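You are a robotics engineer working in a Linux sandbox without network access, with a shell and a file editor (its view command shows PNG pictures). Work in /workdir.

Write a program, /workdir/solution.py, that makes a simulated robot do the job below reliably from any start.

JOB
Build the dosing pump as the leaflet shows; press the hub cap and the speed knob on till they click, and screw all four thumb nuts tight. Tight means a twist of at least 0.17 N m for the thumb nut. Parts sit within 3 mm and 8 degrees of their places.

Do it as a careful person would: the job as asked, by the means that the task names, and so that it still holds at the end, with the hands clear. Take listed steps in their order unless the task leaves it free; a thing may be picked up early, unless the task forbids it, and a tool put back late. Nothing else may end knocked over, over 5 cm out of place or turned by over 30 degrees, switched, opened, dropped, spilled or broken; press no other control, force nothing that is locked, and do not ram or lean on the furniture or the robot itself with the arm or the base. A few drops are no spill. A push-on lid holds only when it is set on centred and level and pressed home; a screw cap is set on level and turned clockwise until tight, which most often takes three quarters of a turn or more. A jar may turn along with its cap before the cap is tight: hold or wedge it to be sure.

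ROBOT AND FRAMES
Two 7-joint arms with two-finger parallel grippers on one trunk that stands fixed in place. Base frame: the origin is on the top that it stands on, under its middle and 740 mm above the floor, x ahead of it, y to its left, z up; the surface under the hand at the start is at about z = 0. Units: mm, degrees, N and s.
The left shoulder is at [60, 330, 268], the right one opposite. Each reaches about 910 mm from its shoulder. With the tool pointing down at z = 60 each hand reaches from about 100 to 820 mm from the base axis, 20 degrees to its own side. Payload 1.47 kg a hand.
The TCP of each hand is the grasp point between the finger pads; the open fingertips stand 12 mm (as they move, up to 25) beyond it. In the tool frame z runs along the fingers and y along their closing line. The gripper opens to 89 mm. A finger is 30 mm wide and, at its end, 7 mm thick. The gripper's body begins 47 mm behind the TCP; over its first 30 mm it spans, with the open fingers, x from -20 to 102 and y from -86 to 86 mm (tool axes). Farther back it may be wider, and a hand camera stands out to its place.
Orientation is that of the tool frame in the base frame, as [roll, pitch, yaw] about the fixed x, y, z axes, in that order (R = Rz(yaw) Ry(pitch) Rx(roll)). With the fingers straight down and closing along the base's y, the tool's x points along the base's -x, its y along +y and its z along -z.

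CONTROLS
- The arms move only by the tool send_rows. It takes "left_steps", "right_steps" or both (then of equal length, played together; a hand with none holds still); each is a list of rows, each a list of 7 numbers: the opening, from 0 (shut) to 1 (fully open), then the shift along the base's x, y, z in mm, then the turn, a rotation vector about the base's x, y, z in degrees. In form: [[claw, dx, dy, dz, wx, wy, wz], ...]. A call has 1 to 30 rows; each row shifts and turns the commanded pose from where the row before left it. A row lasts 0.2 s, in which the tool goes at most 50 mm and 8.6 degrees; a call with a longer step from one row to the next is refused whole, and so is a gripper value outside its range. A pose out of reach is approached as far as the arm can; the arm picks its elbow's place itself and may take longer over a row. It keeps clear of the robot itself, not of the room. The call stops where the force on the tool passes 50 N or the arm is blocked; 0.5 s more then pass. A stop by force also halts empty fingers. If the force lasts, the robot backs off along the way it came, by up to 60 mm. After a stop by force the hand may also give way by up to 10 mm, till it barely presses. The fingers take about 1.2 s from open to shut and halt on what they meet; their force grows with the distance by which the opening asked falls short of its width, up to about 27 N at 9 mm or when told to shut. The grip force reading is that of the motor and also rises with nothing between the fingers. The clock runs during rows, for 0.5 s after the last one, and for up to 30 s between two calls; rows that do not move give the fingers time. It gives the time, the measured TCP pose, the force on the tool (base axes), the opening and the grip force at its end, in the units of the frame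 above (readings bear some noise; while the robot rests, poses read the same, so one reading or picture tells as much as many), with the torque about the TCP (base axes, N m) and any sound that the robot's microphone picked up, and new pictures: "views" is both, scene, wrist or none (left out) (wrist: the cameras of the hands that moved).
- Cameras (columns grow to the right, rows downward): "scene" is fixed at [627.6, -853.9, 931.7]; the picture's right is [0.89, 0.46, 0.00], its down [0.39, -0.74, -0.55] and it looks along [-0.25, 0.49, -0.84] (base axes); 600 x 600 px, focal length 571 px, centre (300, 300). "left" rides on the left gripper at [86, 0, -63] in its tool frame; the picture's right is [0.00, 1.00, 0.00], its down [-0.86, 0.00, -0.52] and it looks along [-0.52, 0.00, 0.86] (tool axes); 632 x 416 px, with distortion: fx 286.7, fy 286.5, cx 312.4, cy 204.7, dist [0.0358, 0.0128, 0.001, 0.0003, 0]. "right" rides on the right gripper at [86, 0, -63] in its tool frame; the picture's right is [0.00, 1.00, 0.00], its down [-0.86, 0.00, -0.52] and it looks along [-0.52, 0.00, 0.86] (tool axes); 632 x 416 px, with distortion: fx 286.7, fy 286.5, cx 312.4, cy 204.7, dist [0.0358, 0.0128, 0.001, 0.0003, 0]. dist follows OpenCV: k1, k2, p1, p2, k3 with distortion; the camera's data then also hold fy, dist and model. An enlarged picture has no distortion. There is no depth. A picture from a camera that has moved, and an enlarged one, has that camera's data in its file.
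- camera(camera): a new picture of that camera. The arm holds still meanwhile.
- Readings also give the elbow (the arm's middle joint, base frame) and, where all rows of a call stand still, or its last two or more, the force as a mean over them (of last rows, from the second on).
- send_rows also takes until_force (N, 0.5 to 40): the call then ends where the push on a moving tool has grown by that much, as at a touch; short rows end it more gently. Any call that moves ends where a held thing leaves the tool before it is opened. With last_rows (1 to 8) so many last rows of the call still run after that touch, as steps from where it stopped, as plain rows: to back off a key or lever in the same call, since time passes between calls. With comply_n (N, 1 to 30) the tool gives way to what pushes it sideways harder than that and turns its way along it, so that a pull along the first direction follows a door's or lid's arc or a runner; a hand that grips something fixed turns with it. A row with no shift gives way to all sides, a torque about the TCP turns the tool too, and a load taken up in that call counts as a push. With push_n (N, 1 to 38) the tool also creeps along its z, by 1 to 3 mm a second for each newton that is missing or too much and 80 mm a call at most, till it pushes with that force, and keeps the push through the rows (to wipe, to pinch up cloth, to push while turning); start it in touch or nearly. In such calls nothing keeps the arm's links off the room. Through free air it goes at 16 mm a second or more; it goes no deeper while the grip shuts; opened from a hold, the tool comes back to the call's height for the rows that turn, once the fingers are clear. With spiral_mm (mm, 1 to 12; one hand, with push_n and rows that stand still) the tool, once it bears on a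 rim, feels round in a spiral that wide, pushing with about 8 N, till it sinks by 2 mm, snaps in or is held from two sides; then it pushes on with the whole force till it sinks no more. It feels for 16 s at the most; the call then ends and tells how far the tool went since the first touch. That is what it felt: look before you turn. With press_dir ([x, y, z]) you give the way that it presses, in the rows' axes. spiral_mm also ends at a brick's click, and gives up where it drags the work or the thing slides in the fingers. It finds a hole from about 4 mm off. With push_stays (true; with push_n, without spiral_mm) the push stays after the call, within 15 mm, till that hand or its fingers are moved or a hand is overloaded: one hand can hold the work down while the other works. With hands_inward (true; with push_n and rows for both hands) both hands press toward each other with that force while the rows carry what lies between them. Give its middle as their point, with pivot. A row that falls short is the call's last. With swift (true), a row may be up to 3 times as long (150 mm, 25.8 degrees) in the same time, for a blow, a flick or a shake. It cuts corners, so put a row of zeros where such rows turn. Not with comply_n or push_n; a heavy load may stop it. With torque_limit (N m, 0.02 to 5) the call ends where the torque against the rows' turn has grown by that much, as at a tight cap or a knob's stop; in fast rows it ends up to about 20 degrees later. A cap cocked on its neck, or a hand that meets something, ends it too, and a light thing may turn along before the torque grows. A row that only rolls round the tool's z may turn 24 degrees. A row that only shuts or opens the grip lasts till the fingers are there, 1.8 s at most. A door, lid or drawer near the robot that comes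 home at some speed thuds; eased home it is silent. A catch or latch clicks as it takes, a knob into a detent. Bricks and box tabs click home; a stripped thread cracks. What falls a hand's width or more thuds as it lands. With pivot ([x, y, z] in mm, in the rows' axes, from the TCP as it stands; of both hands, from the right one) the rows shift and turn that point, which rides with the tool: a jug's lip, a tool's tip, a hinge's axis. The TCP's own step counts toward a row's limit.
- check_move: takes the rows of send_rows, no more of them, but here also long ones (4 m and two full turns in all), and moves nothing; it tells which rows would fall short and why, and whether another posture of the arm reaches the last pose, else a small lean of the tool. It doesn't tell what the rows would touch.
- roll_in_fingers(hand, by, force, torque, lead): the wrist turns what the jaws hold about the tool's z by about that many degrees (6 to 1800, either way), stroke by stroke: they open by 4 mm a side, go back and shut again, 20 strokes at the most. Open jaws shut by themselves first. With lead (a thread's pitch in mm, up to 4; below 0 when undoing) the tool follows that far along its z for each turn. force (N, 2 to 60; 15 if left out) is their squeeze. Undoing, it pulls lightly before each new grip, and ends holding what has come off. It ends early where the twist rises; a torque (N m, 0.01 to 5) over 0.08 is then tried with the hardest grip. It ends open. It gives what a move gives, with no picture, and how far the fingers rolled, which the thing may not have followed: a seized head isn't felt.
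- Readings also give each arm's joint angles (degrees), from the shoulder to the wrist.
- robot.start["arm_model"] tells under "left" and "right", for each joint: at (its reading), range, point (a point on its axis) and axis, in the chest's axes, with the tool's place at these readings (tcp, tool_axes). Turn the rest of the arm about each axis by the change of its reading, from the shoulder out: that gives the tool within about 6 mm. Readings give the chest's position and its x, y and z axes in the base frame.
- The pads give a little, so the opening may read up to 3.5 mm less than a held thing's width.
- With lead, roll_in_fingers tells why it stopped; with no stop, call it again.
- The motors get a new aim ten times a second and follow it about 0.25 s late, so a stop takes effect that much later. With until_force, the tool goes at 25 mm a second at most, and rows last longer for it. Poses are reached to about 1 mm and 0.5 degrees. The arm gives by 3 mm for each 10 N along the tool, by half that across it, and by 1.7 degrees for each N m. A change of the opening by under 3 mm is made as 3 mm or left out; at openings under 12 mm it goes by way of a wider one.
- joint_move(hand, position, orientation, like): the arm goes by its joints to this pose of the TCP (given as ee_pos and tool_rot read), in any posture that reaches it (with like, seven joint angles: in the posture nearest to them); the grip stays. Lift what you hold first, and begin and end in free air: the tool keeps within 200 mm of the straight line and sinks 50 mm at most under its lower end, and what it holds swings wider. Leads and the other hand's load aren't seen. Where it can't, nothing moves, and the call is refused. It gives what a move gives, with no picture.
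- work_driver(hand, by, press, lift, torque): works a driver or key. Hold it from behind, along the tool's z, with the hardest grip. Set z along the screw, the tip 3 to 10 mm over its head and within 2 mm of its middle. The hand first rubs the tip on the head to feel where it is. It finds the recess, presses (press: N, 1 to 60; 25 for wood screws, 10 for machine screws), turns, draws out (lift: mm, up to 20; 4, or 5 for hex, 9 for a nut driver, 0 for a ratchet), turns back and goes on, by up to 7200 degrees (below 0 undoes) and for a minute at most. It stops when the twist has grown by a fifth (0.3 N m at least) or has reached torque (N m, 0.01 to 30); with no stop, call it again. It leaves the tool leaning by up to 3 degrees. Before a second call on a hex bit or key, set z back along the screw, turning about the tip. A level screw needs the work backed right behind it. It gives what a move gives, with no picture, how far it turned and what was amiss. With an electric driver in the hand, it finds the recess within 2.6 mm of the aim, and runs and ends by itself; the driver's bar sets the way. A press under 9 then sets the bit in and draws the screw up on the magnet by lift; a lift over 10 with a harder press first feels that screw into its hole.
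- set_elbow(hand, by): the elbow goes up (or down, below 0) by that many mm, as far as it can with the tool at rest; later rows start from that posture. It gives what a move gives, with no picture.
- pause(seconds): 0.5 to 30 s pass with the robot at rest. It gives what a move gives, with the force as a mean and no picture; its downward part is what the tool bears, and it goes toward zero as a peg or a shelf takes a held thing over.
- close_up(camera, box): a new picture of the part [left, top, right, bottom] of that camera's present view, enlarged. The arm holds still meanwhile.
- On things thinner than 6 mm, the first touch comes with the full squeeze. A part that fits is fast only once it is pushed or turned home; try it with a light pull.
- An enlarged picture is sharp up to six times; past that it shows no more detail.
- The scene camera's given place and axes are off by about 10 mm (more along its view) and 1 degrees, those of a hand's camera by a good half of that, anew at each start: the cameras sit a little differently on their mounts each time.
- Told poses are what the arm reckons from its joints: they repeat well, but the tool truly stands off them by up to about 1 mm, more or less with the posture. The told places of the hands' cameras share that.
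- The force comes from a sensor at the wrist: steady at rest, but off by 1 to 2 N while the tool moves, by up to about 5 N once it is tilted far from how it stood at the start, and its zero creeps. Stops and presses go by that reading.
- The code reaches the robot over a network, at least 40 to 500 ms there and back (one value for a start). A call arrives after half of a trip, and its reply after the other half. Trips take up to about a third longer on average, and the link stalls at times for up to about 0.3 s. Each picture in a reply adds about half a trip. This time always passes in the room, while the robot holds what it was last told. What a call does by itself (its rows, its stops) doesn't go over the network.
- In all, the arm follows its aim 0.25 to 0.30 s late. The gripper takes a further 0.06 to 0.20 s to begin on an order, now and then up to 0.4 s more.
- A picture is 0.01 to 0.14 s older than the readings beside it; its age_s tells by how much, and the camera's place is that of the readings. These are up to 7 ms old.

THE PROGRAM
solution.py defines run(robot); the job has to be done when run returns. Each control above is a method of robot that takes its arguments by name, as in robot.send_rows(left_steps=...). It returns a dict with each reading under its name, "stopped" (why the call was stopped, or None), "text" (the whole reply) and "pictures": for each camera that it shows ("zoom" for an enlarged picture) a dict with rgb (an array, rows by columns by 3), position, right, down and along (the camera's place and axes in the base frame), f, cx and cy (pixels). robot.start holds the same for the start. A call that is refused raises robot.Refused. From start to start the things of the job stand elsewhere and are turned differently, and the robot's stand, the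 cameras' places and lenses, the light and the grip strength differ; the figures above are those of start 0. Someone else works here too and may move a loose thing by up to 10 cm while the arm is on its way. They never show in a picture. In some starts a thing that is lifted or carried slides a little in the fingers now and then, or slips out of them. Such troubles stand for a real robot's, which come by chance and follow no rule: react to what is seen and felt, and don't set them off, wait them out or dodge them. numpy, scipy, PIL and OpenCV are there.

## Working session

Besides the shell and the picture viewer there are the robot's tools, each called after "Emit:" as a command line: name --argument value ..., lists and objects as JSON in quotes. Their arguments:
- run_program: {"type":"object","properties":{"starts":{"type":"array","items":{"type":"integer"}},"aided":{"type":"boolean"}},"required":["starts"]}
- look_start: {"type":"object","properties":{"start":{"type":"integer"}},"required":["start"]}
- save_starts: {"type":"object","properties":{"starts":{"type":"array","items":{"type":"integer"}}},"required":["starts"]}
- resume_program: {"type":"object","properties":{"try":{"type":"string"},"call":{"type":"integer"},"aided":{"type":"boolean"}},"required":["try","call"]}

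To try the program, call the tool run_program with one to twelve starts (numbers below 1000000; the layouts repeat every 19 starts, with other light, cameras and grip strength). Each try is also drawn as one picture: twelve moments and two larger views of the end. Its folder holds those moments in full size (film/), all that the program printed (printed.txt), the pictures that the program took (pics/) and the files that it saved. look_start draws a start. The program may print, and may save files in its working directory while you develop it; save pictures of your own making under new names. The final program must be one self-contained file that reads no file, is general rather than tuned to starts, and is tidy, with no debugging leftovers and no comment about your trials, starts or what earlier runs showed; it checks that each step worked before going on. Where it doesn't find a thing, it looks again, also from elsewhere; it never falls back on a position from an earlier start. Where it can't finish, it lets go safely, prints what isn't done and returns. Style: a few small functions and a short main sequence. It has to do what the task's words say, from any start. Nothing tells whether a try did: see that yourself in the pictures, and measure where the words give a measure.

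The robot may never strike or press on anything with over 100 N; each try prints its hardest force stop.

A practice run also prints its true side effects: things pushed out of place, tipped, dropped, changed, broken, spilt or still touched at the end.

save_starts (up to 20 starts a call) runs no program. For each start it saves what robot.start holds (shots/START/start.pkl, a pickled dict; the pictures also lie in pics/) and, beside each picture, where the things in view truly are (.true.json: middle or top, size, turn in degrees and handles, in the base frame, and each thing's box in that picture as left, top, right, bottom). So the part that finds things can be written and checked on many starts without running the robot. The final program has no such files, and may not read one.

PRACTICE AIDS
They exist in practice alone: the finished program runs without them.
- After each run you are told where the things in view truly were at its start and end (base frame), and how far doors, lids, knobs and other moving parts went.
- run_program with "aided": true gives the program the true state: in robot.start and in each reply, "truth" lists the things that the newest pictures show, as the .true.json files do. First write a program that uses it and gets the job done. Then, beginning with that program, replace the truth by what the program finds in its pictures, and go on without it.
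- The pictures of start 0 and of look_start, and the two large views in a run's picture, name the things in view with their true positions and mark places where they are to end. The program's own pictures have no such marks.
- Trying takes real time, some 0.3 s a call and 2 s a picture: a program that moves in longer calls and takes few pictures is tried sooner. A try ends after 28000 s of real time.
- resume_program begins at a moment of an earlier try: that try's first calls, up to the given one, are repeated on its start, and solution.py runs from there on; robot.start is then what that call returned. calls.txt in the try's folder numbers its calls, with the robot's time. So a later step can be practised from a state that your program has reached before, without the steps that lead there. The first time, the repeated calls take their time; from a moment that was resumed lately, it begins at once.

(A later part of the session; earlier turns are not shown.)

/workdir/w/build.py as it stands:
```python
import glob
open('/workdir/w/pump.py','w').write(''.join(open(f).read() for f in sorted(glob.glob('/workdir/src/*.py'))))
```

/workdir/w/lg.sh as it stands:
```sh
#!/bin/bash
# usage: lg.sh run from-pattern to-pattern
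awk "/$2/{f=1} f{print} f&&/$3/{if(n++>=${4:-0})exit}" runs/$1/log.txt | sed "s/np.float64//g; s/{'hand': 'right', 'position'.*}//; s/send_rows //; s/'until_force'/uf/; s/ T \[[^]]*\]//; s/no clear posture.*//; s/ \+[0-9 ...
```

Emit:
run_program --starts '[137,128,142,156]' --aided true

```text
start 137: the program ran to its end; ended at 793 s after 545 calls; force stops 0; side effects: none; picture: runs/042_start137/film.png
truly, at the start (base frame, mm): pump motor middle [261.0, -340.0, 69.0], turned 35.0 degrees; thrust washer middle [255.0, -122.0, 22.0], turned -46.0 degrees; drive disc middle [155.0, -17.0, 25.0], turned -46.0 degrees; roller pin middle [105.0, -65.0, 22.0], turned -46.0 degrees; roller middle [302.0, -15.0, 10.0], turned 16.0 degrees; roller pin middle [139.0, -101.0, 22.0], turned -46.0 degrees; roller middle [284.0, 26.0, 10.0], turned 76.0 degrees; roller pin middle [174.0, -138.0, 22.0], turned -46.0 degrees; roller middle [75.0, -216.0, 10.0], turned 63.0 degrees; keeper disc middle [207.0, -71.0, 24.0], turned -46.0 degrees; track housing middle [446.0, -232.0, 28.0], turned -38.0 degrees; inlet fitting middle [603.0, -547.0, 27.0], turned -134.0 degrees; outlet fitting middle [735.0, -585.0, 15.0], turned -135.0 degrees; pump cover middle [653.0, -438.0, 30.0], turned -46.0 degrees; hub cap middle [398.0, -140.0, 7.0], turned 66.0 degrees; speed knob middle [138.0, -254.0, 9.0], turned 48.0 degrees
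truly, at the end (base frame, mm): pump motor middle [261.0, -340.0, 69.0], turned 35.0 degrees; thrust washer middle [255.0, -122.0, 22.0], turned -46.0 degrees; drive disc middle [155.0, -17.0, 25.0], turned -46.0 degrees; roller pin middle [105.0, -65.0, 22.0], turned -46.0 degrees; roller middle [302.0, -15.0, 10.0], turned 16.0 degrees; roller pin middle [139.0, -101.0, 22.0], turned -46.0 degrees; roller middle [284.0, 26.0, 10.0], turned 76.0 degrees; roller pin middle [174.0, -138.0, 22.0], turned -46.0 degrees; roller middle [75.0, -216.0, 10.0], turned 63.0 degrees; keeper disc middle [207.0, -71.0, 24.0], turned -46.0 degrees; track housing middle [237.0, -357.0, 90.0], turned 35.0 degrees; inlet fitting middle [603.0, -547.0, 27.0], turned -134.0 degrees; outlet fitting middle [735.0, -585.0, 15.0], turned -135.0 degrees; pump cover middle [237.0, -357.0, 128.0], turned -55.0 degrees; hub cap middle [398.0, -140.0, 7.0], turned 66.0 degrees; speed knob middle [138.0, -254.0, 9.0], turned 48.0 degrees
Trying again, since the part has slipped out of the fingers.

start 128: the program ran to its end; ended at 544 s after 314 calls; force stops 0; side effects: none; picture: runs/042_start128/film.png
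truly, at the start (base frame, mm): pump motor middle [322.0, -311.0, 69.0], turned -49.0 degrees; thrust washer middle [276.0, -120.0, 22.0], turned -45.0 degrees; drive disc middle [173.0, -18.0, 25.0], turned -45.0 degrees; roller middle [325.0, -148.0, 10.0], turned 71.0 degrees; roller middle [363.0, -165.0, 10.0], turned -81.0 degrees; keeper disc middle [226.0, -71.0, 24.0], turned -45.0 degrees; track housing middle [455.0, -456.0, 28.0], turned -48.0 degrees; inlet fitting middle [639.0, -333.0, 15.0], turned 148.0 degrees; outlet fitting middle [615.0, -567.0, 27.0], turned -135.0 degrees; pump cover middle [634.0, -479.0, 30.0], turned -43.0 degrees; hub cap middle [173.0, -168.0, 19.0], turned -42.0 degrees; thumb nut middle [559.0, -396.0, 8.0], turned -69.0 degrees; thumb nut middle [523.0, -312.0, 8.0], turned -51.0 degrees; thumb nut middle [720.0, -528.0, 20.0], turned -40.0 degrees; thumb nut middle [709.0, -627.0, 8.0], turned 26.0 degrees; dosing pump leaflet middle [487.0, -70.0, 133.0], turned -44.0 degrees
truly, at the end (base frame, mm): pump motor middle [322.0, -311.0, 69.0], turned -49.0 degrees; thrust washer middle [276.0, -120.0, 22.0], turned -45.0 degrees; drive disc middle [173.0, -18.0, 25.0], turned -45.0 degrees; roller pin middle [124.0, -67.0, 22.0], turned -45.0 degrees; roller middle [88.0, -2.0, 10.0], turned 50.0 degrees; roller pin middle [159.0, -102.0, 22.0], turned -45.0 degrees; roller middle [325.0, -148.0, 10.0], turned 71.0 degrees; roller pin middle [194.0, -138.0, 22.0], turned -45.0 degrees; roller middle [363.0, -165.0, 10.0], turned -81.0 degrees; keeper disc middle [226.0, -71.0, 24.0], turned -45.0 degrees; track housing middle [302.0, -288.0, 90.0], turned -49.0 degrees; inlet fitting middle [639.0, -333.0, 15.0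], turned 148.0 degrees; outlet fitting middle [615.0, -567.0, 27.0], turned -135.0 degrees; pump cover middle [302.0, -289.0, 128.0], turned -49.0 degrees; hub cap middle [173.0, -168.0, 19.0], turned -42.0 degrees; speed knob middle [219.0, -371.0, 9.0], turned -55.0 degrees

start 142: the program ran to its end; ended at 659 s after 405 calls; force stops 0; side effects: none; picture: runs/042_start142/film.png
truly, at the start (base frame, mm): pump motor middle [274.0, -403.0, 69.0], turned 23.0 degrees; thrust washer middle [276.0, -120.0, 22.0], turned -45.0 degrees; drive disc middle [173.0, -18.0, 25.0], turned -45.0 degrees; roller pin middle [124.0, -67.0, 22.0], turned -45.0 degrees; roller middle [280.0, 7.0, 10.0], turned -24.0 degrees; roller pin middle [159.0, -102.0, 22.0], turned -45.0 degrees; roller middle [313.0, -44.0, 10.0], turned -134.0 degrees; roller pin middle [194.0, -138.0, 22.0], turned -45.0 degrees; roller middle [85.0, -195.0, 10.0], turned -81.0 degrees; keeper disc middle [226.0, -71.0, 24.0], turned -45.0 degrees; track housing middle [511.0, -319.0, 28.0], turned 71.0 degrees; inlet fitting middle [722.0, -569.0, 15.0], turned 26.0 degrees; outlet fitting middle [782.0, -479.0, 9.0], turned -63.0 degrees; pump cover middle [635.0, -458.0, 30.0], turned -45.0 degrees; speed knob middle [375.0, -124.0, 9.0], turned -127.0 degrees; thumb nut middle [554.0, -585.0, 20.0], turned 12.0 degrees
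truly, at the end (base frame, mm): pump motor middle [274.0, -403.0, 69.0], turned 23.0 degrees; thrust washer middle [276.0, -120.0, 22.0], turned -45.0 degrees; drive disc middle [173.0, -18.0, 25.0], turned -45.0 degrees; roller pin middle [124.0, -67.0, 22.0], turned -45.0 degrees; roller middle [280.0, 7.0, 10.0], turned -24.0 degrees; roller pin middle [159.0, -102.0, 22.0], turned -45.0 degrees; roller middle [313.0, -44.0, 10.0], turned -134.0 degrees; roller pin middle [194.0, -138.0, 22.0], turned -45.0 degrees; roller middle [85.0, -195.0, 10.0], turned -81.0 degrees; keeper disc middle [226.0, -71.0, 24.0], turned -45.0 degrees; track housing middle [246.0, -415.0, 90.0], turned 23.0 degrees; inlet fitting middle [722.0, -569.0, 15.0], turned 26.0 degrees; outlet fitting middle [782.0, -479.0, 9.0], turned -63.0 degrees; pump cover middle [247.0, -415.0, 128.0], turned -67.0 degrees; hub cap middle [263.0, 64.0, 7.0], turned 13.0 degrees; speed knob middle [375.0, -124.0, 9.0], turned -127.0 degrees
Trying again, since the part has slipped out of the fingers.

start 156: the program ran to its end; ended at 630 s after 319 calls; force stops 0; side effects: none; picture: runs/042_start156/film.png
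truly, at the start (base frame, mm): pump motor middle [261.0, -340.0, 69.0], turned 35.0 degrees; thrust washer middle [255.0, -122.0, 22.0], turned -46.0 degrees; drive disc middle [155.0, -17.0, 25.0], turned -46.0 degrees; roller middle [302.0, -15.0, 10.0], turned 16.0 degrees; roller pin middle [139.0, -101.0, 22.0], turned -46.0 degrees; roller middle [284.0, 26.0, 10.0], turned 76.0 degrees; roller pin middle [174.0, -138.0, 22.0], turned -46.0 degrees; roller middle [75.0, -216.0, 10.0], turned 63.0 degrees; keeper disc middle [207.0, -71.0, 24.0], turned -46.0 degrees; track housing middle [446.0, -232.0, 28.0], turned -38.0 degrees; inlet fitting middle [603.0, -547.0, 27.0], turned -134.0 degrees; outlet fitting middle [735.0, -585.0, 15.0], turned -135.0 degrees; pump cover middle [653.0, -438.0, 30.0], turned -46.0 degrees; hub cap middle [398.0, -140.0, 7.0], turned 66.0 degrees; speed knob middle [138.0, -254.0, 9.0], turned 48.0 degrees; thumb nut middle [694.0, -602.0, 8.0], turned 128.0 degrees
truly, at the end (base frame, mm): pump motor middle [261.0, -340.0, 69.0], turned 35.0 degrees; thrust washer middle [255.0, -122.0, 22.0], turned -46.0 degrees; drive disc middle [155.0, -17.0, 25.0], turned -46.0 degrees; roller pin middle [105.0, -65.0, 22.0], turned -46.0 degrees; roller middle [302.0, -15.0, 10.0], turned 16.0 degrees; roller pin middle [139.0, -101.0, 22.0], turned -46.0 degrees; roller middle [284.0, 26.0, 10.0], turned 76.0 degrees; roller pin middle [174.0, -138.0, 22.0], turned -46.0 degrees; roller middle [75.0, -216.0, 10.0], turned 63.0 degrees; keeper disc middle [207.0, -71.0, 24.0], turned -46.0 degrees; track housing middle [236.0, -357.0, 90.0], turned 35.0 degrees; inlet fitting middle [603.0, -547.0, 27.0], turned -134.0 degrees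; outlet fitting middle [735.0, -585.0, 15.0], turned -135.0 degrees; pump cover middle [235.0, -357.0, 128.0], turned -55.0 degrees; hub cap middle [398.0, -140.0, 7.0], turned 66.0 degrees; speed knob middle [138.0, -254.0, 9.0], turned 48.0 degrees
CRASH aceback (most recent call last):
  File "/workdir/w/dev.py", line 106, in guarded
    try: f()
         ~^^
  File "solution.py", line 20, in main
    h.follow([P.raised(start,28)]); h.feel(start,5,6); h.grip(0); out=[h.twist]
    ~~~~~~~~^^^^^^^^^^^^^^^^^^^^^^
  File "/workdir/w/pump.py", line 723, in follow
    raise Trouble(f'the arm {stopped or "fell short"}')
pump.Trouble: the arm fell short

Trying again, since the part has slipped out of the fingers.
```

```bash
cd /workdir; for s in 137 128 142 156; do echo == $s; grep "YAW\|TWIST\|=== near\|left the tool\|roll_in" runs/042_start$s/log.txt | sed 's/np.float64//g; s/{.hand.*lead.: 1}//' | cut -c1-250; done; W=200 w/lg.sh 042_start137 "CHECKPOINT placed" "CHECKPOINT tight" | tail -62
```

```text
== 137
[ 119   216s  248r] === near 122.98647291821025
[ 130   229s  256r]   send_rows n=4 {} [ 559.2 -341.6   90.2] w 0.0 F [ 0.4 -0.6 -0.2] T [ 0.09  0.09 -0.01] stopped in row 4 (right hand): the held thing left the tool; the commanded pose is now the measured one
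[ 187   315s  328r]   roll_in_fingers n=0  [ 181.3 -347.   159.9] w 23.1 F [0.1 1.  0.6] T [-0.01  0.13  0.  ] J [  8. -92. -14. 178. -14.  94. -37.] fingers rolled: 0.0 | strokes: 0 | stopped: the wrist has no room to roll
[ 298   553s  557r] YAW []
[ 302   560s  562r] TWIST 0.17 [-0.01, 0.21]
[ 311   566s  567r] YAW []
[ 315   573s  571r] TWIST 0.21 [-0.05, 0.26]
[ 324   578s  576r] YAW []
[ 351   607s  610r] TWIST 0.26 [0.1, 0.19, 0.18, 0.22, 0.14, 0.14, 0.23, 0.14, 0.15, 0.2, 0.12, 0.12, 0.16, 0.15, 0.16, 0.07, 0.14, 0.13, 0.12, 0.1, 0.1, 0.08, 0.07, 0.06, 0.05]
[ 360   613s  617r] YAW []
[ 387   641s  650r] TWIST 0.32 [-0.04, 0.18, 0.18, 0.26, 0.19, 0.21, 0.24, 0.24, 0.1, 0.19, 0.15, 0.15, 0.19, 0.19, 0.12, 0.18, 0.17, 0.1, 0.16, 0.15, 0.14, 0.12, 0.09, 0.11, 0.1]
[ 396   648s  656r] YAW []
[ 412   666s  673r] TWIST -0.08 [0.13, -0.02, -0.02, -0.01, 0.01, 0.04, 0.04, 0.03, 0.09, 0.14, 0.09, 0.03, -0.07, -0.13]
[ 421   672s  679r] YAW []
[ 438   691s  697r] TWIST -0.13 [0.01, -0.02, -0.01, 0.0, 0.01, 0.01, 0.02, 0.03, 0.15, 0.09, 0.08, 0.01, -0.06, -0.12, -0.18]
[ 447   697s  702r] YAW []
[ 466   717s  726r] TWIST -0.18 [0.13, 0.03, 0.01, -0.02, 0.01, 0.03, 0.03, 0.04, 0.09, 0.09, 0.09, 0.15, 0.01, -0.15, -0.11, -0.17, -0.24]
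[ 475   723s  733r] YAW []
[ 497   746s  760r] TWIST -0.24 [0.03, -0.06, 0.02, -0.01, -0.01, 0.0, 0.01, 0.02, 0.05, 0.1, 0.11, 0.09, 0.09, -0.05, -0.14, -0.18, -0.19, -0.23, -0.21, -0.27]
[ 506   752s  765r] YAW []
[ 533   780s  797r] TWIST -0.3 [0.05, -0.07, -0.06, -0.05, -0.02, -0.03, -0.02, 0.0, 0.0, 0.01, 0.02, 0.12, 0.08, 0.09, 0.1, -0.05, -0.12, -0.18, -0.15, -0.2, -0.23, -0.25, -0.12, -0.25, -0.21]
[ 542   786s  802r] YAW []
== 128
[ 119   207s  248r] === near 189.86940841803815
[ 149   302s  330r]   roll_in_fingers n=0  [ 245.  -284.9  157.9] w 35.6 F [-0.4 -0.1 -0.5] T [ 0.02 -0.04  0.  ] J [-20. -69.  32. 170.  30.  78. 111.] head pan, tilt: [-24.9, 59.9] | fingers rolled: 1040.0 | strokes: 7
[ 150   362s  385r]   roll_in_fingers n=0  [ 245.3 -284.   155.7] w 35.6 F [-0.3 -0.2 -0.6] T [ 0.04 -0.03  0.  ] J [-20. -71.  33. 171.  32.  78. 120.] head pan, tilt: [-24.9, 59.9] | fingers rolled: 910.0 | strokes: 6
[ 151   396s  417r]   roll_in_fingers n=0  [ 244.5 -285.   155.1] w 35.6 F [-0.1 -0.3 -0.4] T [ 0.05  0.   -0.01] J [ 17. -62.  -4. 173.  -3.  69. -14.] head pan, tilt: [-24.9, 59.9] | fingers rolled: 246.0 | strokes: 4 | stopped: the twist at the wr
[ 163   407s  424r] YAW []
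[ 171   416s  432r] TWIST 0.17 [-0.1, -0.05, 0.0, 0.07, 0.14, 0.2]
[ 180   422s  436r] YAW []
[ 190   433s  447r] TWIST 0.21 [-0.05, -0.09, -0.06, 0.04, 0.11, 0.15, 0.18, 0.26]
[ 199   439s  452r] YAW []
[ 210   451s  464r] TWIST 0.26 [-0.05, -0.04, -0.04, 0.03, 0.13, 0.17, 0.16, 0.24, 0.31]
[ 219   456s  468r] YAW []
[ 234   472s  484r] TWIST 0.32 [-0.06, -0.08, -0.07, -0.03, 0.04, 0.12, 0.16, 0.17, 0.25, 0.28, 0.25, 0.19, 0.35]
[ 243   477s  488r] YAW []
[ 247   483s  492r] TWIST -0.08 [-0.04, -0.21]
[ 256   489s  497r] YAW []
[ 260   495s  500r] TWIST -0.13 [-0.03, -0.19]
[ 269   501s  506r] YAW []
[ 274   508s  511r] TWIST -0.18 [-0.05, -0.17, -0.27]
[ 283   514s  516r] YAW []
[ 287   520s  521r] TWIST -0.24 [-0.06, -0.3]
[ 296   525s  526r] YAW []
[ 302   533s  533r] TWIST -0.3 [-0.06, -0.25, -0.23, -0.3]
[ 311   539s  538r] YAW []
== 142
[  85   154s  191r]   send_rows n=4 {} [ 523.1 -281.6  129.5] w 0.0 F [ 0.1 -0.2 -0.3] T [0.03 0.02 0.  ] stopped in row 4 (right hand): the held thing left the tool; the commanded pose is now the measured one
[ 149   248s  272r] === near 147.89020708103132
[ 181   348s  355r]   roll_in_fingers n=0  [ 193.6 -394.4  156.9] w 38.2 F [ 0.1  0.  -0.6] T [ 0.    0.02 -0.01] J [-49. -82.  20. 176.  21.  86.  98.] fingers rolled: 1030.0 | strokes: 7
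[ 182   410s  415r]   roll_in_fingers n=0  [ 193.3 -394.   153.7] w 37.4 F [ 0.3  0.3 -0.3] T [-0.05  0.05 -0.01] J [-47. -83.  19. 177.  20.  86.  90.] fingers rolled: 890.0 | strokes: 6
[ 183   446s  448r]   roll_in_fingers n=0  [ 193.9 -394.   152.7] w 35.6 F [ 0.3  0.6 -0.4] T [-0.1   0.05 -0.01] J [-18. -81.  -9. 178.  -8.  82.  -3.] fingers rolled: 287.0 | strokes: 4 | stopped: the twist at the wrist rose to the torque asked for
[ 195   457s  457r] YAW []
[ 212   476s  474r] TWIST 0.17 [0.03, 0.04, 0.04, 0.04, 0.03, 0.02, 0.01, 0.0, -0.03, -0.05, -0.04, -0.07, 0.03, 0.14, 0.17]
[ 221   482s  479r] YAW []
[ 239   501s  499r] TWIST 0.21 [-0.01, 0.0, 0.05, 0.04, 0.03, 0.02, 0.01, 0.0, -0.04, -0.04, -0.06, -0.05, -0.02, 0.11, 0.18, 0.21]
[ 248   508s  504r] YAW []
[ 269   530s  529r] TWIST 0.26 [0.01, 0.05, 0.04, 0.04, 0.03, 0.01, -0.05, 0.0, -0.04, -0.04, -0.06, -0.05, 0.01, 0.1, 0.14, 0.2, 0.23, 0.24, 0.31]
[ 278   536s  535r] YAW []
[ 302   561s  564r] TWIST 0.32 [-0.06, 0.04, 0.05, 0.03, -0.01, 0.02, -0.03, -0.03, -0.01, -0.04, -0.09, -0.07, -0.08, 0.07, 0.13, 0.17, 0.19, 0.19, 0.25, 0.21, 0.29, 0.36]
[ 311   568s  570r] YAW []
[ 315   574s  574r] TWIST -0.08 [0.03, -0.17]
[ 324   580s  579r] YAW []
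[ 328   587s  583r] TWIST -0.13 [-0.01, -0.21]
[ 337   592s  589r] YAW []
[ 341   599s  594r] TWIST -0.18 [-0.08, -0.25]
[ 350   605s  600r] YAW []
[ 357   614s  610r] TWIST -0.24 [-0.03, -0.14, -0.19, -0.18, -0.24]
[ 366   620s  616r] YAW []
[ 393   647s  649r] TWIST -0.3 [-0.02, -0.2, -0.24, -0.24, -0.24, -0.25, -0.13, -0.19, -0.19, -0.16, -0.18, -0.16, -0.22, -0.17, -0.18, -0.14, -0.17, -0.11, -0.12, -0.12, -0.12, -0.13, -0.13, -0.11, -0.12]
[ 402   653s  654r] YAW []
== 156
[ 118   236s  256r] === near 121.285118770452
[ 129   251s  265r]   send_rows n=4 {} [ 557.4 -341.4   89.9] w 0.0 F [-0.2  0.2 -0.7] T [-0.02 -0.03 -0.01] stopped in row 4 (right hand): the held thing left the tool; the commanded pose is now the measured one
[ 174   325s  322r]   roll_in_fingers n=0  [ 180.1 -347.2  161.2] w 23.2 F [ 0.1  0.2 -0.3] T [ 0.02 -0.03  0.01] J [-15. -91.   5. 178.   6.  93.  30.] fingers rolled: 0.0 | strokes: 0 | stopped: the wrist has no room to roll
[ 287   588s  572r] YAW [(141.0, [180.0, -347.0, 131.0])]
[ 292   599s  577r] TWIST 0.17 [0.07, 0.14, 0.23]
[ 301   607s  584r] YAW [(140.0, [180.0, -347.0, 131.0])]
[ 306   617s  591r] TWIST 0.21 [0.02, 0.19, 0.29]
[ 318   627s  600r] YAW []
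[ 231   426s]   n=14 {'torque_limit': 0.12} [ 181.4 -347.1  158.6] w 23.1 F [1.7 1.5 0.4] J [-24. -77.   3. 175.   9.  90.  38.] 
[ 232   427s]   n=2 {} [ 181.4 -347.1  158.6] w 32.8 F [0.9 0.3 0.1] J [-24. -77.   3. 175.   9.  90.  38.] 
[ 233   430s]   n=14 {} [ 181.7 -347.3  158.9] w 32.8 F [0.3 0.2 0.1] J [ 13. -78.  -7. 175. -13.  91. -34.] 
[ 234   432s]   n=2 {} [ 181.3 -346.9  159. ] w 24.8 F [-1.6  1.9  0.9] J [ 13. -78.  -7. 175. -13.  91. -34.] 
[ 235   436s]   n=14 {'torque_limit': 0.12} [ 181.4 -347.2  158.7] w 24.8 F [1.6 0.6 0.6] J [-24. -77.   2. 175.   8.  90.  39.] 
[ 236   438s]   n=2 {} [ 181.4 -347.2  158.7] w 33.2 F [ 0.6 -0.2  0.3] J [-24. -77.   2. 175.   8.  90.  39.] 
[ 237   441s]   n=14 {} [ 181.2 -347.1  159. ] w 33.2 F [ 0.4 -0.3  0.2] J [ 14. -78.  -8. 175. -13.  91. -34.] 
[ 238   443s]   n=2 {} [ 181.1 -347.1  158.9] w 24.0 F [ 0.3 -0.2  0.5] J [ 14. -78.  -8. 175. -13.  91. -34.] 
[ 239   446s]   n=14 {'torque_limit': 0.12} [ 181.5 -347.3  158.6] w 23.1 F [1.1 1.1 0.1] J [-24. -77.   2. 175.   9.  90.  38.] 
[ 240   448s]   n=2 {} [ 181.5 -347.4  158.5] w 32.8 F [0.4 0.  0. ] J [-24. -77.   2. 175.   9.  90.  38.] 
[ 241   451s]   n=14 {} [ 181.1 -347.2  158.8] w 32.8 F [ 0.7 -0.4  0.8] J [ 13. -78.  -7. 175. -13.  91. -34.] 
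[ 242   453s]   n=2 {} [ 181.  -347.2  158.7] w 24.8 F [ 0.9 -0.6  0.6] J [ 13. -78.  -7. 175. -13.  91. -34.] 
[ 243   456s]   n=14 {'torque_limit': 0.12} [ 181.2 -346.7  158.5] w 24.8 F [1.4 1.1 0.2] J [-24. -77.   3. 175.   9.  90.  38.] 
[ 244   458s]   n=2 {} [ 181.1 -347.9  158.6] w 33.2 F [ 0.3 -0.1  0.5] J [-24. -77.   2. 175.   9.  90.  38.] 
[ 245   462s]   n=14 {} [ 180.9 -347.9  158.9] w 33.2 F [ 0.5 -0.1  0.1] J [ 13. -78.  -7. 175. -13.  91. -34.] 
[ 246   464s]   n=2 {} [ 180.9 -347.5  159. ] w 24.0 F [-0.1  0.   0.4] J [ 13. -78.  -7. 175. -13.  91. -34.] 
[ 247   467s]   n=14 {'torque_limit': 0.12} [ 181.4 -347.4  158.6] w 23.1 F [-0.6  1.1  3.1] J [-24. -77.   2. 175.   8.  90.  39.] 
[ 248   468s]   n=2 {} [ 181.5 -347.4  157.6] w 32.8 F [ 0.4 -0.3  0.2] J [-24. -77.   2. 176.   8.  89.  39.] 
[ 249   472s]   n=14 {} [ 181.4 -347.4  157.8] w 32.8 F [0.  0.3 0.3] J [ 13. -78.  -8. 175. -13.  91. -34.] 
[ 250   473s]   n=2 {} [ 181.4 -347.3  157.7] w 24.8 F [ 0.3 -0.3  0.3] J [ 13. -78.  -8. 175. -13.  91. -34.] 
[ 251   477s]   n=14 {'torque_limit': 0.12} [ 181.5 -347.3  157.4] w 24.8 F [1.6 1.6 0.6] J [-24. -77.   2. 176.   9.  89.  38.] 
[ 252   478s]   n=2 {} [ 181.4 -347.4  157.4] w 33.2 F [0.2 0.  0.3] J [-24. -77.   3. 176.   9.  89.  38.] 
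[ 253   482s]   n=14 {} [ 181.3 -347.8  157.8] w 33.2 F [ 0.2 -0.3  0.8] J [ 13. -78.  -7. 175. -13.  91. -34.] 
[ 254   483s]   n=2 {} [ 181.  -347.7  157.6] w 24.0 F [-0.6  1.2  0.8] J [ 13. -78.  -7. 175. -13.  91. -34.] 
[ 255   487s]   n=14 {'torque_limit': 0.12} [ 181.6 -347.4  157.4] w 23.1 F [1.8 1.6 0.6] J [-24. -77.   3. 176.   9.  90.  39.] 
[ 256   488s]   n=2 {} [ 181.6 -347.5  157.3] w 32.8 F [0.8 0.  0.2] J [-24. -77.   3. 176.   9.  90.  39.] 
[ 257   492s]   n=14 {} [ 180.8 -347.4  157.5] w 32.8 F [ 0.2 -0.3  0.6] J [ 13. -78.  -7. 176. -13.  91. -34.] 
[ 258   494s]   n=2 {} [ 181.3 -347.2  157.3] w 24.8 F [-1.4  1.6  0.7] J [ 13. -78.  -7. 176. -13.  90. -34.] 
[ 259   498s]   n=14 {'torque_limit': 0.12} [ 181.4 -347.1  157.2] w 24.8 F [ 1.6 -0.2  0.7] J [-24. -77.   2. 176.   9.  89.  39.] 
[ 260   500s]   n=2 {} [ 180.7 -347.3  157.1] w 33.2 F [ 0.4 -0.1  0.4] J [-24. -77.   2. 176.   8.  90.  39.] 
[ 261   504s]   n=14 {} [ 181.4 -347.2  157.5] w 33.2 F [ 0.6 -0.3  0.5] J [ 13. -78.  -8. 175. -13.  90. -34.] 
[ 262   505s]   n=2 {} [ 181.3 -347.1  157.6] w 24.0 F [-0.2  0.8  0.9] J [ 13. -78.  -8. 175. -13.  91. -34.] 
[ 263   509s]   n=14 {'torque_limit': 0.12} [ 181.4 -347.5  157.4] w 23.1 F [2.  1.3 0.9] J [-24. -77.   2. 176.   9.  89.  38.] 
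[ 264   510s]   n=2 {} [ 181.4 -347.6  157.3] w 32.8 F [0.9 0.3 0.7] J [-24. -77.   2. 176.   9.  89.  38.] 
[ 265   514s]   n=14 {} [ 181.  -347.7  155.6] w 32.8 F [ 0.3 -0.1  0.5] J [ 13. -78.  -7. 176. -13.  90. -34.] 
[ 266   515s]   n=2 {} [ 181.1 -347.5  156.1] w 24.8 F [-1.1  1.1  0.8] J [ 13. -78.  -7. 176. -13.  90. -34.] 
[ 267   518s]   n=14 {'torque_limit': 0.12} [ 181.3 -347.3  155.9] w 23.1 F [0.5 0.5 0.5] J [ -3. -71.  -3. 174.  -4.  87.  -4.] stopped in row 8 (right hand): the torque grew by the amount asked; the
[ 268   519s]   n=2 {} [ 181.3 -347.3  155.8] w 32.8 F [ 0.4 -0.2  0.6] J [ -2. -71.  -3. 174.  -4.  87.  -4.] 
[ 269   521s]   n=6 {} [ 181.3 -347.1  155.8] w 32.8 F [ 0.7 -0.3  0.4] J [ 13. -78.  -7. 176. -13.  90. -34.] 
[ 270   522s]   n=2 {} [ 181.1 -347.4  155.7] w 23.1 F [ 2.  -1.1  0.5] J [ 13. -78.  -7. 176. -13.  90. -34.] 
[ 271   524s]   n=1 {} [ 181.1 -347.4  155.7] w 23.1 F [ 1.1  0.2 -0.7] J [ 12. -78.  -7. 176. -12.  90. -34.] 
[ 272   525s]   n=1 {} [ 181.1 -347.4  155.7] w 23.1 F [ 1.7  0.4 -3.6] J [ 12. -77.  -7. 176. -12.  90. -33.] 
[ 273   526s]   n=1 {} [ 181.1 -347.4  155.7] w 23.1 F [ 1.2  0.7 -3.7] J [ 12. -77.  -7. 176. -12.  90. -32.] 
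[ 274   527s]   n=1 {} [ 181.1 -347.4  155.8] w 23.1 F [ 1.   0.2 -3.4] J [ 11. -77.  -7. 176. -12.  90. -31.] 
[ 275   528s]   n=1 {} [ 181.2 -347.2  155.8] w 23.1 F [-2.8 -1.9 -2.5] J [ 11. -76.  -6. 175. -11.  90. -29.] 
[ 276   529s]   n=1 {} [ 181.2 -347.3  155.8] w 23.1 F [ 0.6 -2.8 -4.1] J [ 10. -76.  -6. 175. -11.  89. -28.] 
[ 277   530s]   n=1 {} [ 181.2 -347.3  155.9] w 23.1 F [ 1.2 -3.5 -4.2] J [ 10. -75.  -6. 175. -11.  89. -28.] 
[ 278   531s]   n=1 {} [ 181.2 -347.3  155.9] w 23.1 F [ 1.7 -4.2 -4.5] J [  9. -75.  -6. 175. -10.  89. -26.] 
[ 279   532s]   n=1 {} [ 181.2 -347.3  155.9] w 23.1 F [ 1.2 -4.3 -4.6] J [  9. -75.  -6. 175. -10.  89. -26.] 
[ 280   533s]   n=1 {} [ 181.  -347.3  155.9] w 23.1 F [ 1.5 -3.7 -4.5] J [  8. -75.  -6. 175. -10.  89. -24.] 
[ 281   534s]   n=1 {} [ 181.2 -347.3  156. ] w 23.1 F [-2.1 -4.  -2.9] J [  8. -74.  -6. 175.  -9.  89. -24.] 
[ 282   535s]   n=1 {} [ 181.3 -347.2  156. ] w 23.1 F [-2.1 -3.3 -3.2] J [  7. -74.  -5. 175.  -9.  89. -23.] 
[ 283   536s]   n=1 {} [ 181.2 -347.2  156. ] w 23.1 F [-2.1 -2.9 -2.9] J [  7. -74.  -5. 175.  -9.  89. -22.] 
[ 284   536s]   n=1 {} [ 181.2 -347.3  156.1] w 23.1 F [-2.1 -3.2 -2.8] J [  6. -74.  -5. 175.  -8.  88. -21.] 
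[ 285   539s]   n=2 {} [ 181.2 -347.2  154.9] w 33.7 F [ 0.6 -0.3  0.7] J [  6. -74.  -5. 175.  -8.  88. -20.] 
[ 286   541s]   n=4 {} [ 190.8 -341.4  216.5] w 33.7 F [ 0.8 -0.3  0.3] J [  7. -69.  -3. 164.  -6.  95. -20.] 
[ 287   542s]   n=1 {} [ 190.9 -341.5  214. ] w 33.7 F [0.3 0.1 0.2] J [  7. -69.  -3. 164.  -6.  94. -20.] 
[ 288   542s]   fit#94 NUT (181.5,-347.2,122.6 y34.8 l0.1) d=[ 0.19 -0.02 -0.06] t=[ 0.02  0.24 -0.09] share=0.80 spread=0.78 len=186
[ 289   544s]   n=6 {} [ 204.1 -335.3  299.2] w 33.7 F [ 0.5 -0.4  0.5] J [  8. -61.  -2. 147.  -5. 103. -20.] 
[ 290   546s]   n=8 {} [ 479.4 -303.4  339. ] w 33.7 F [ 0.6 -0.2  0. ] J [  3. -11.   0. 111.   0.  81.   0.] 
[ 291   547s]   joint_move n=0  [ 478.7 -303.5  340.5] w 33.7 F [ 0.3 -0.1  0.3] J [  3. -12.   0. 111.   0.  81.   0.] 
[ 291   547s] CHECKPOINT tight call 291
```

```bash
cd /workdir && python3 w/build.py && wc -l w/pump.py src/*.py && ls
```

```text
  1653 w/pump.py
   193 src/a_geometry.py
   187 src/b_vision.py
    93 src/c_models.py
    96 src/d_survey.py
   268 src/e_hand.py
    83 src/f_kinds.py
    93 src/g_bench.py
   187 src/h_find.py
   241 src/i_handle.py
   212 src/j_build.py
  3306 total
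pics
runs
shots
solution.py
src
start0
w
```

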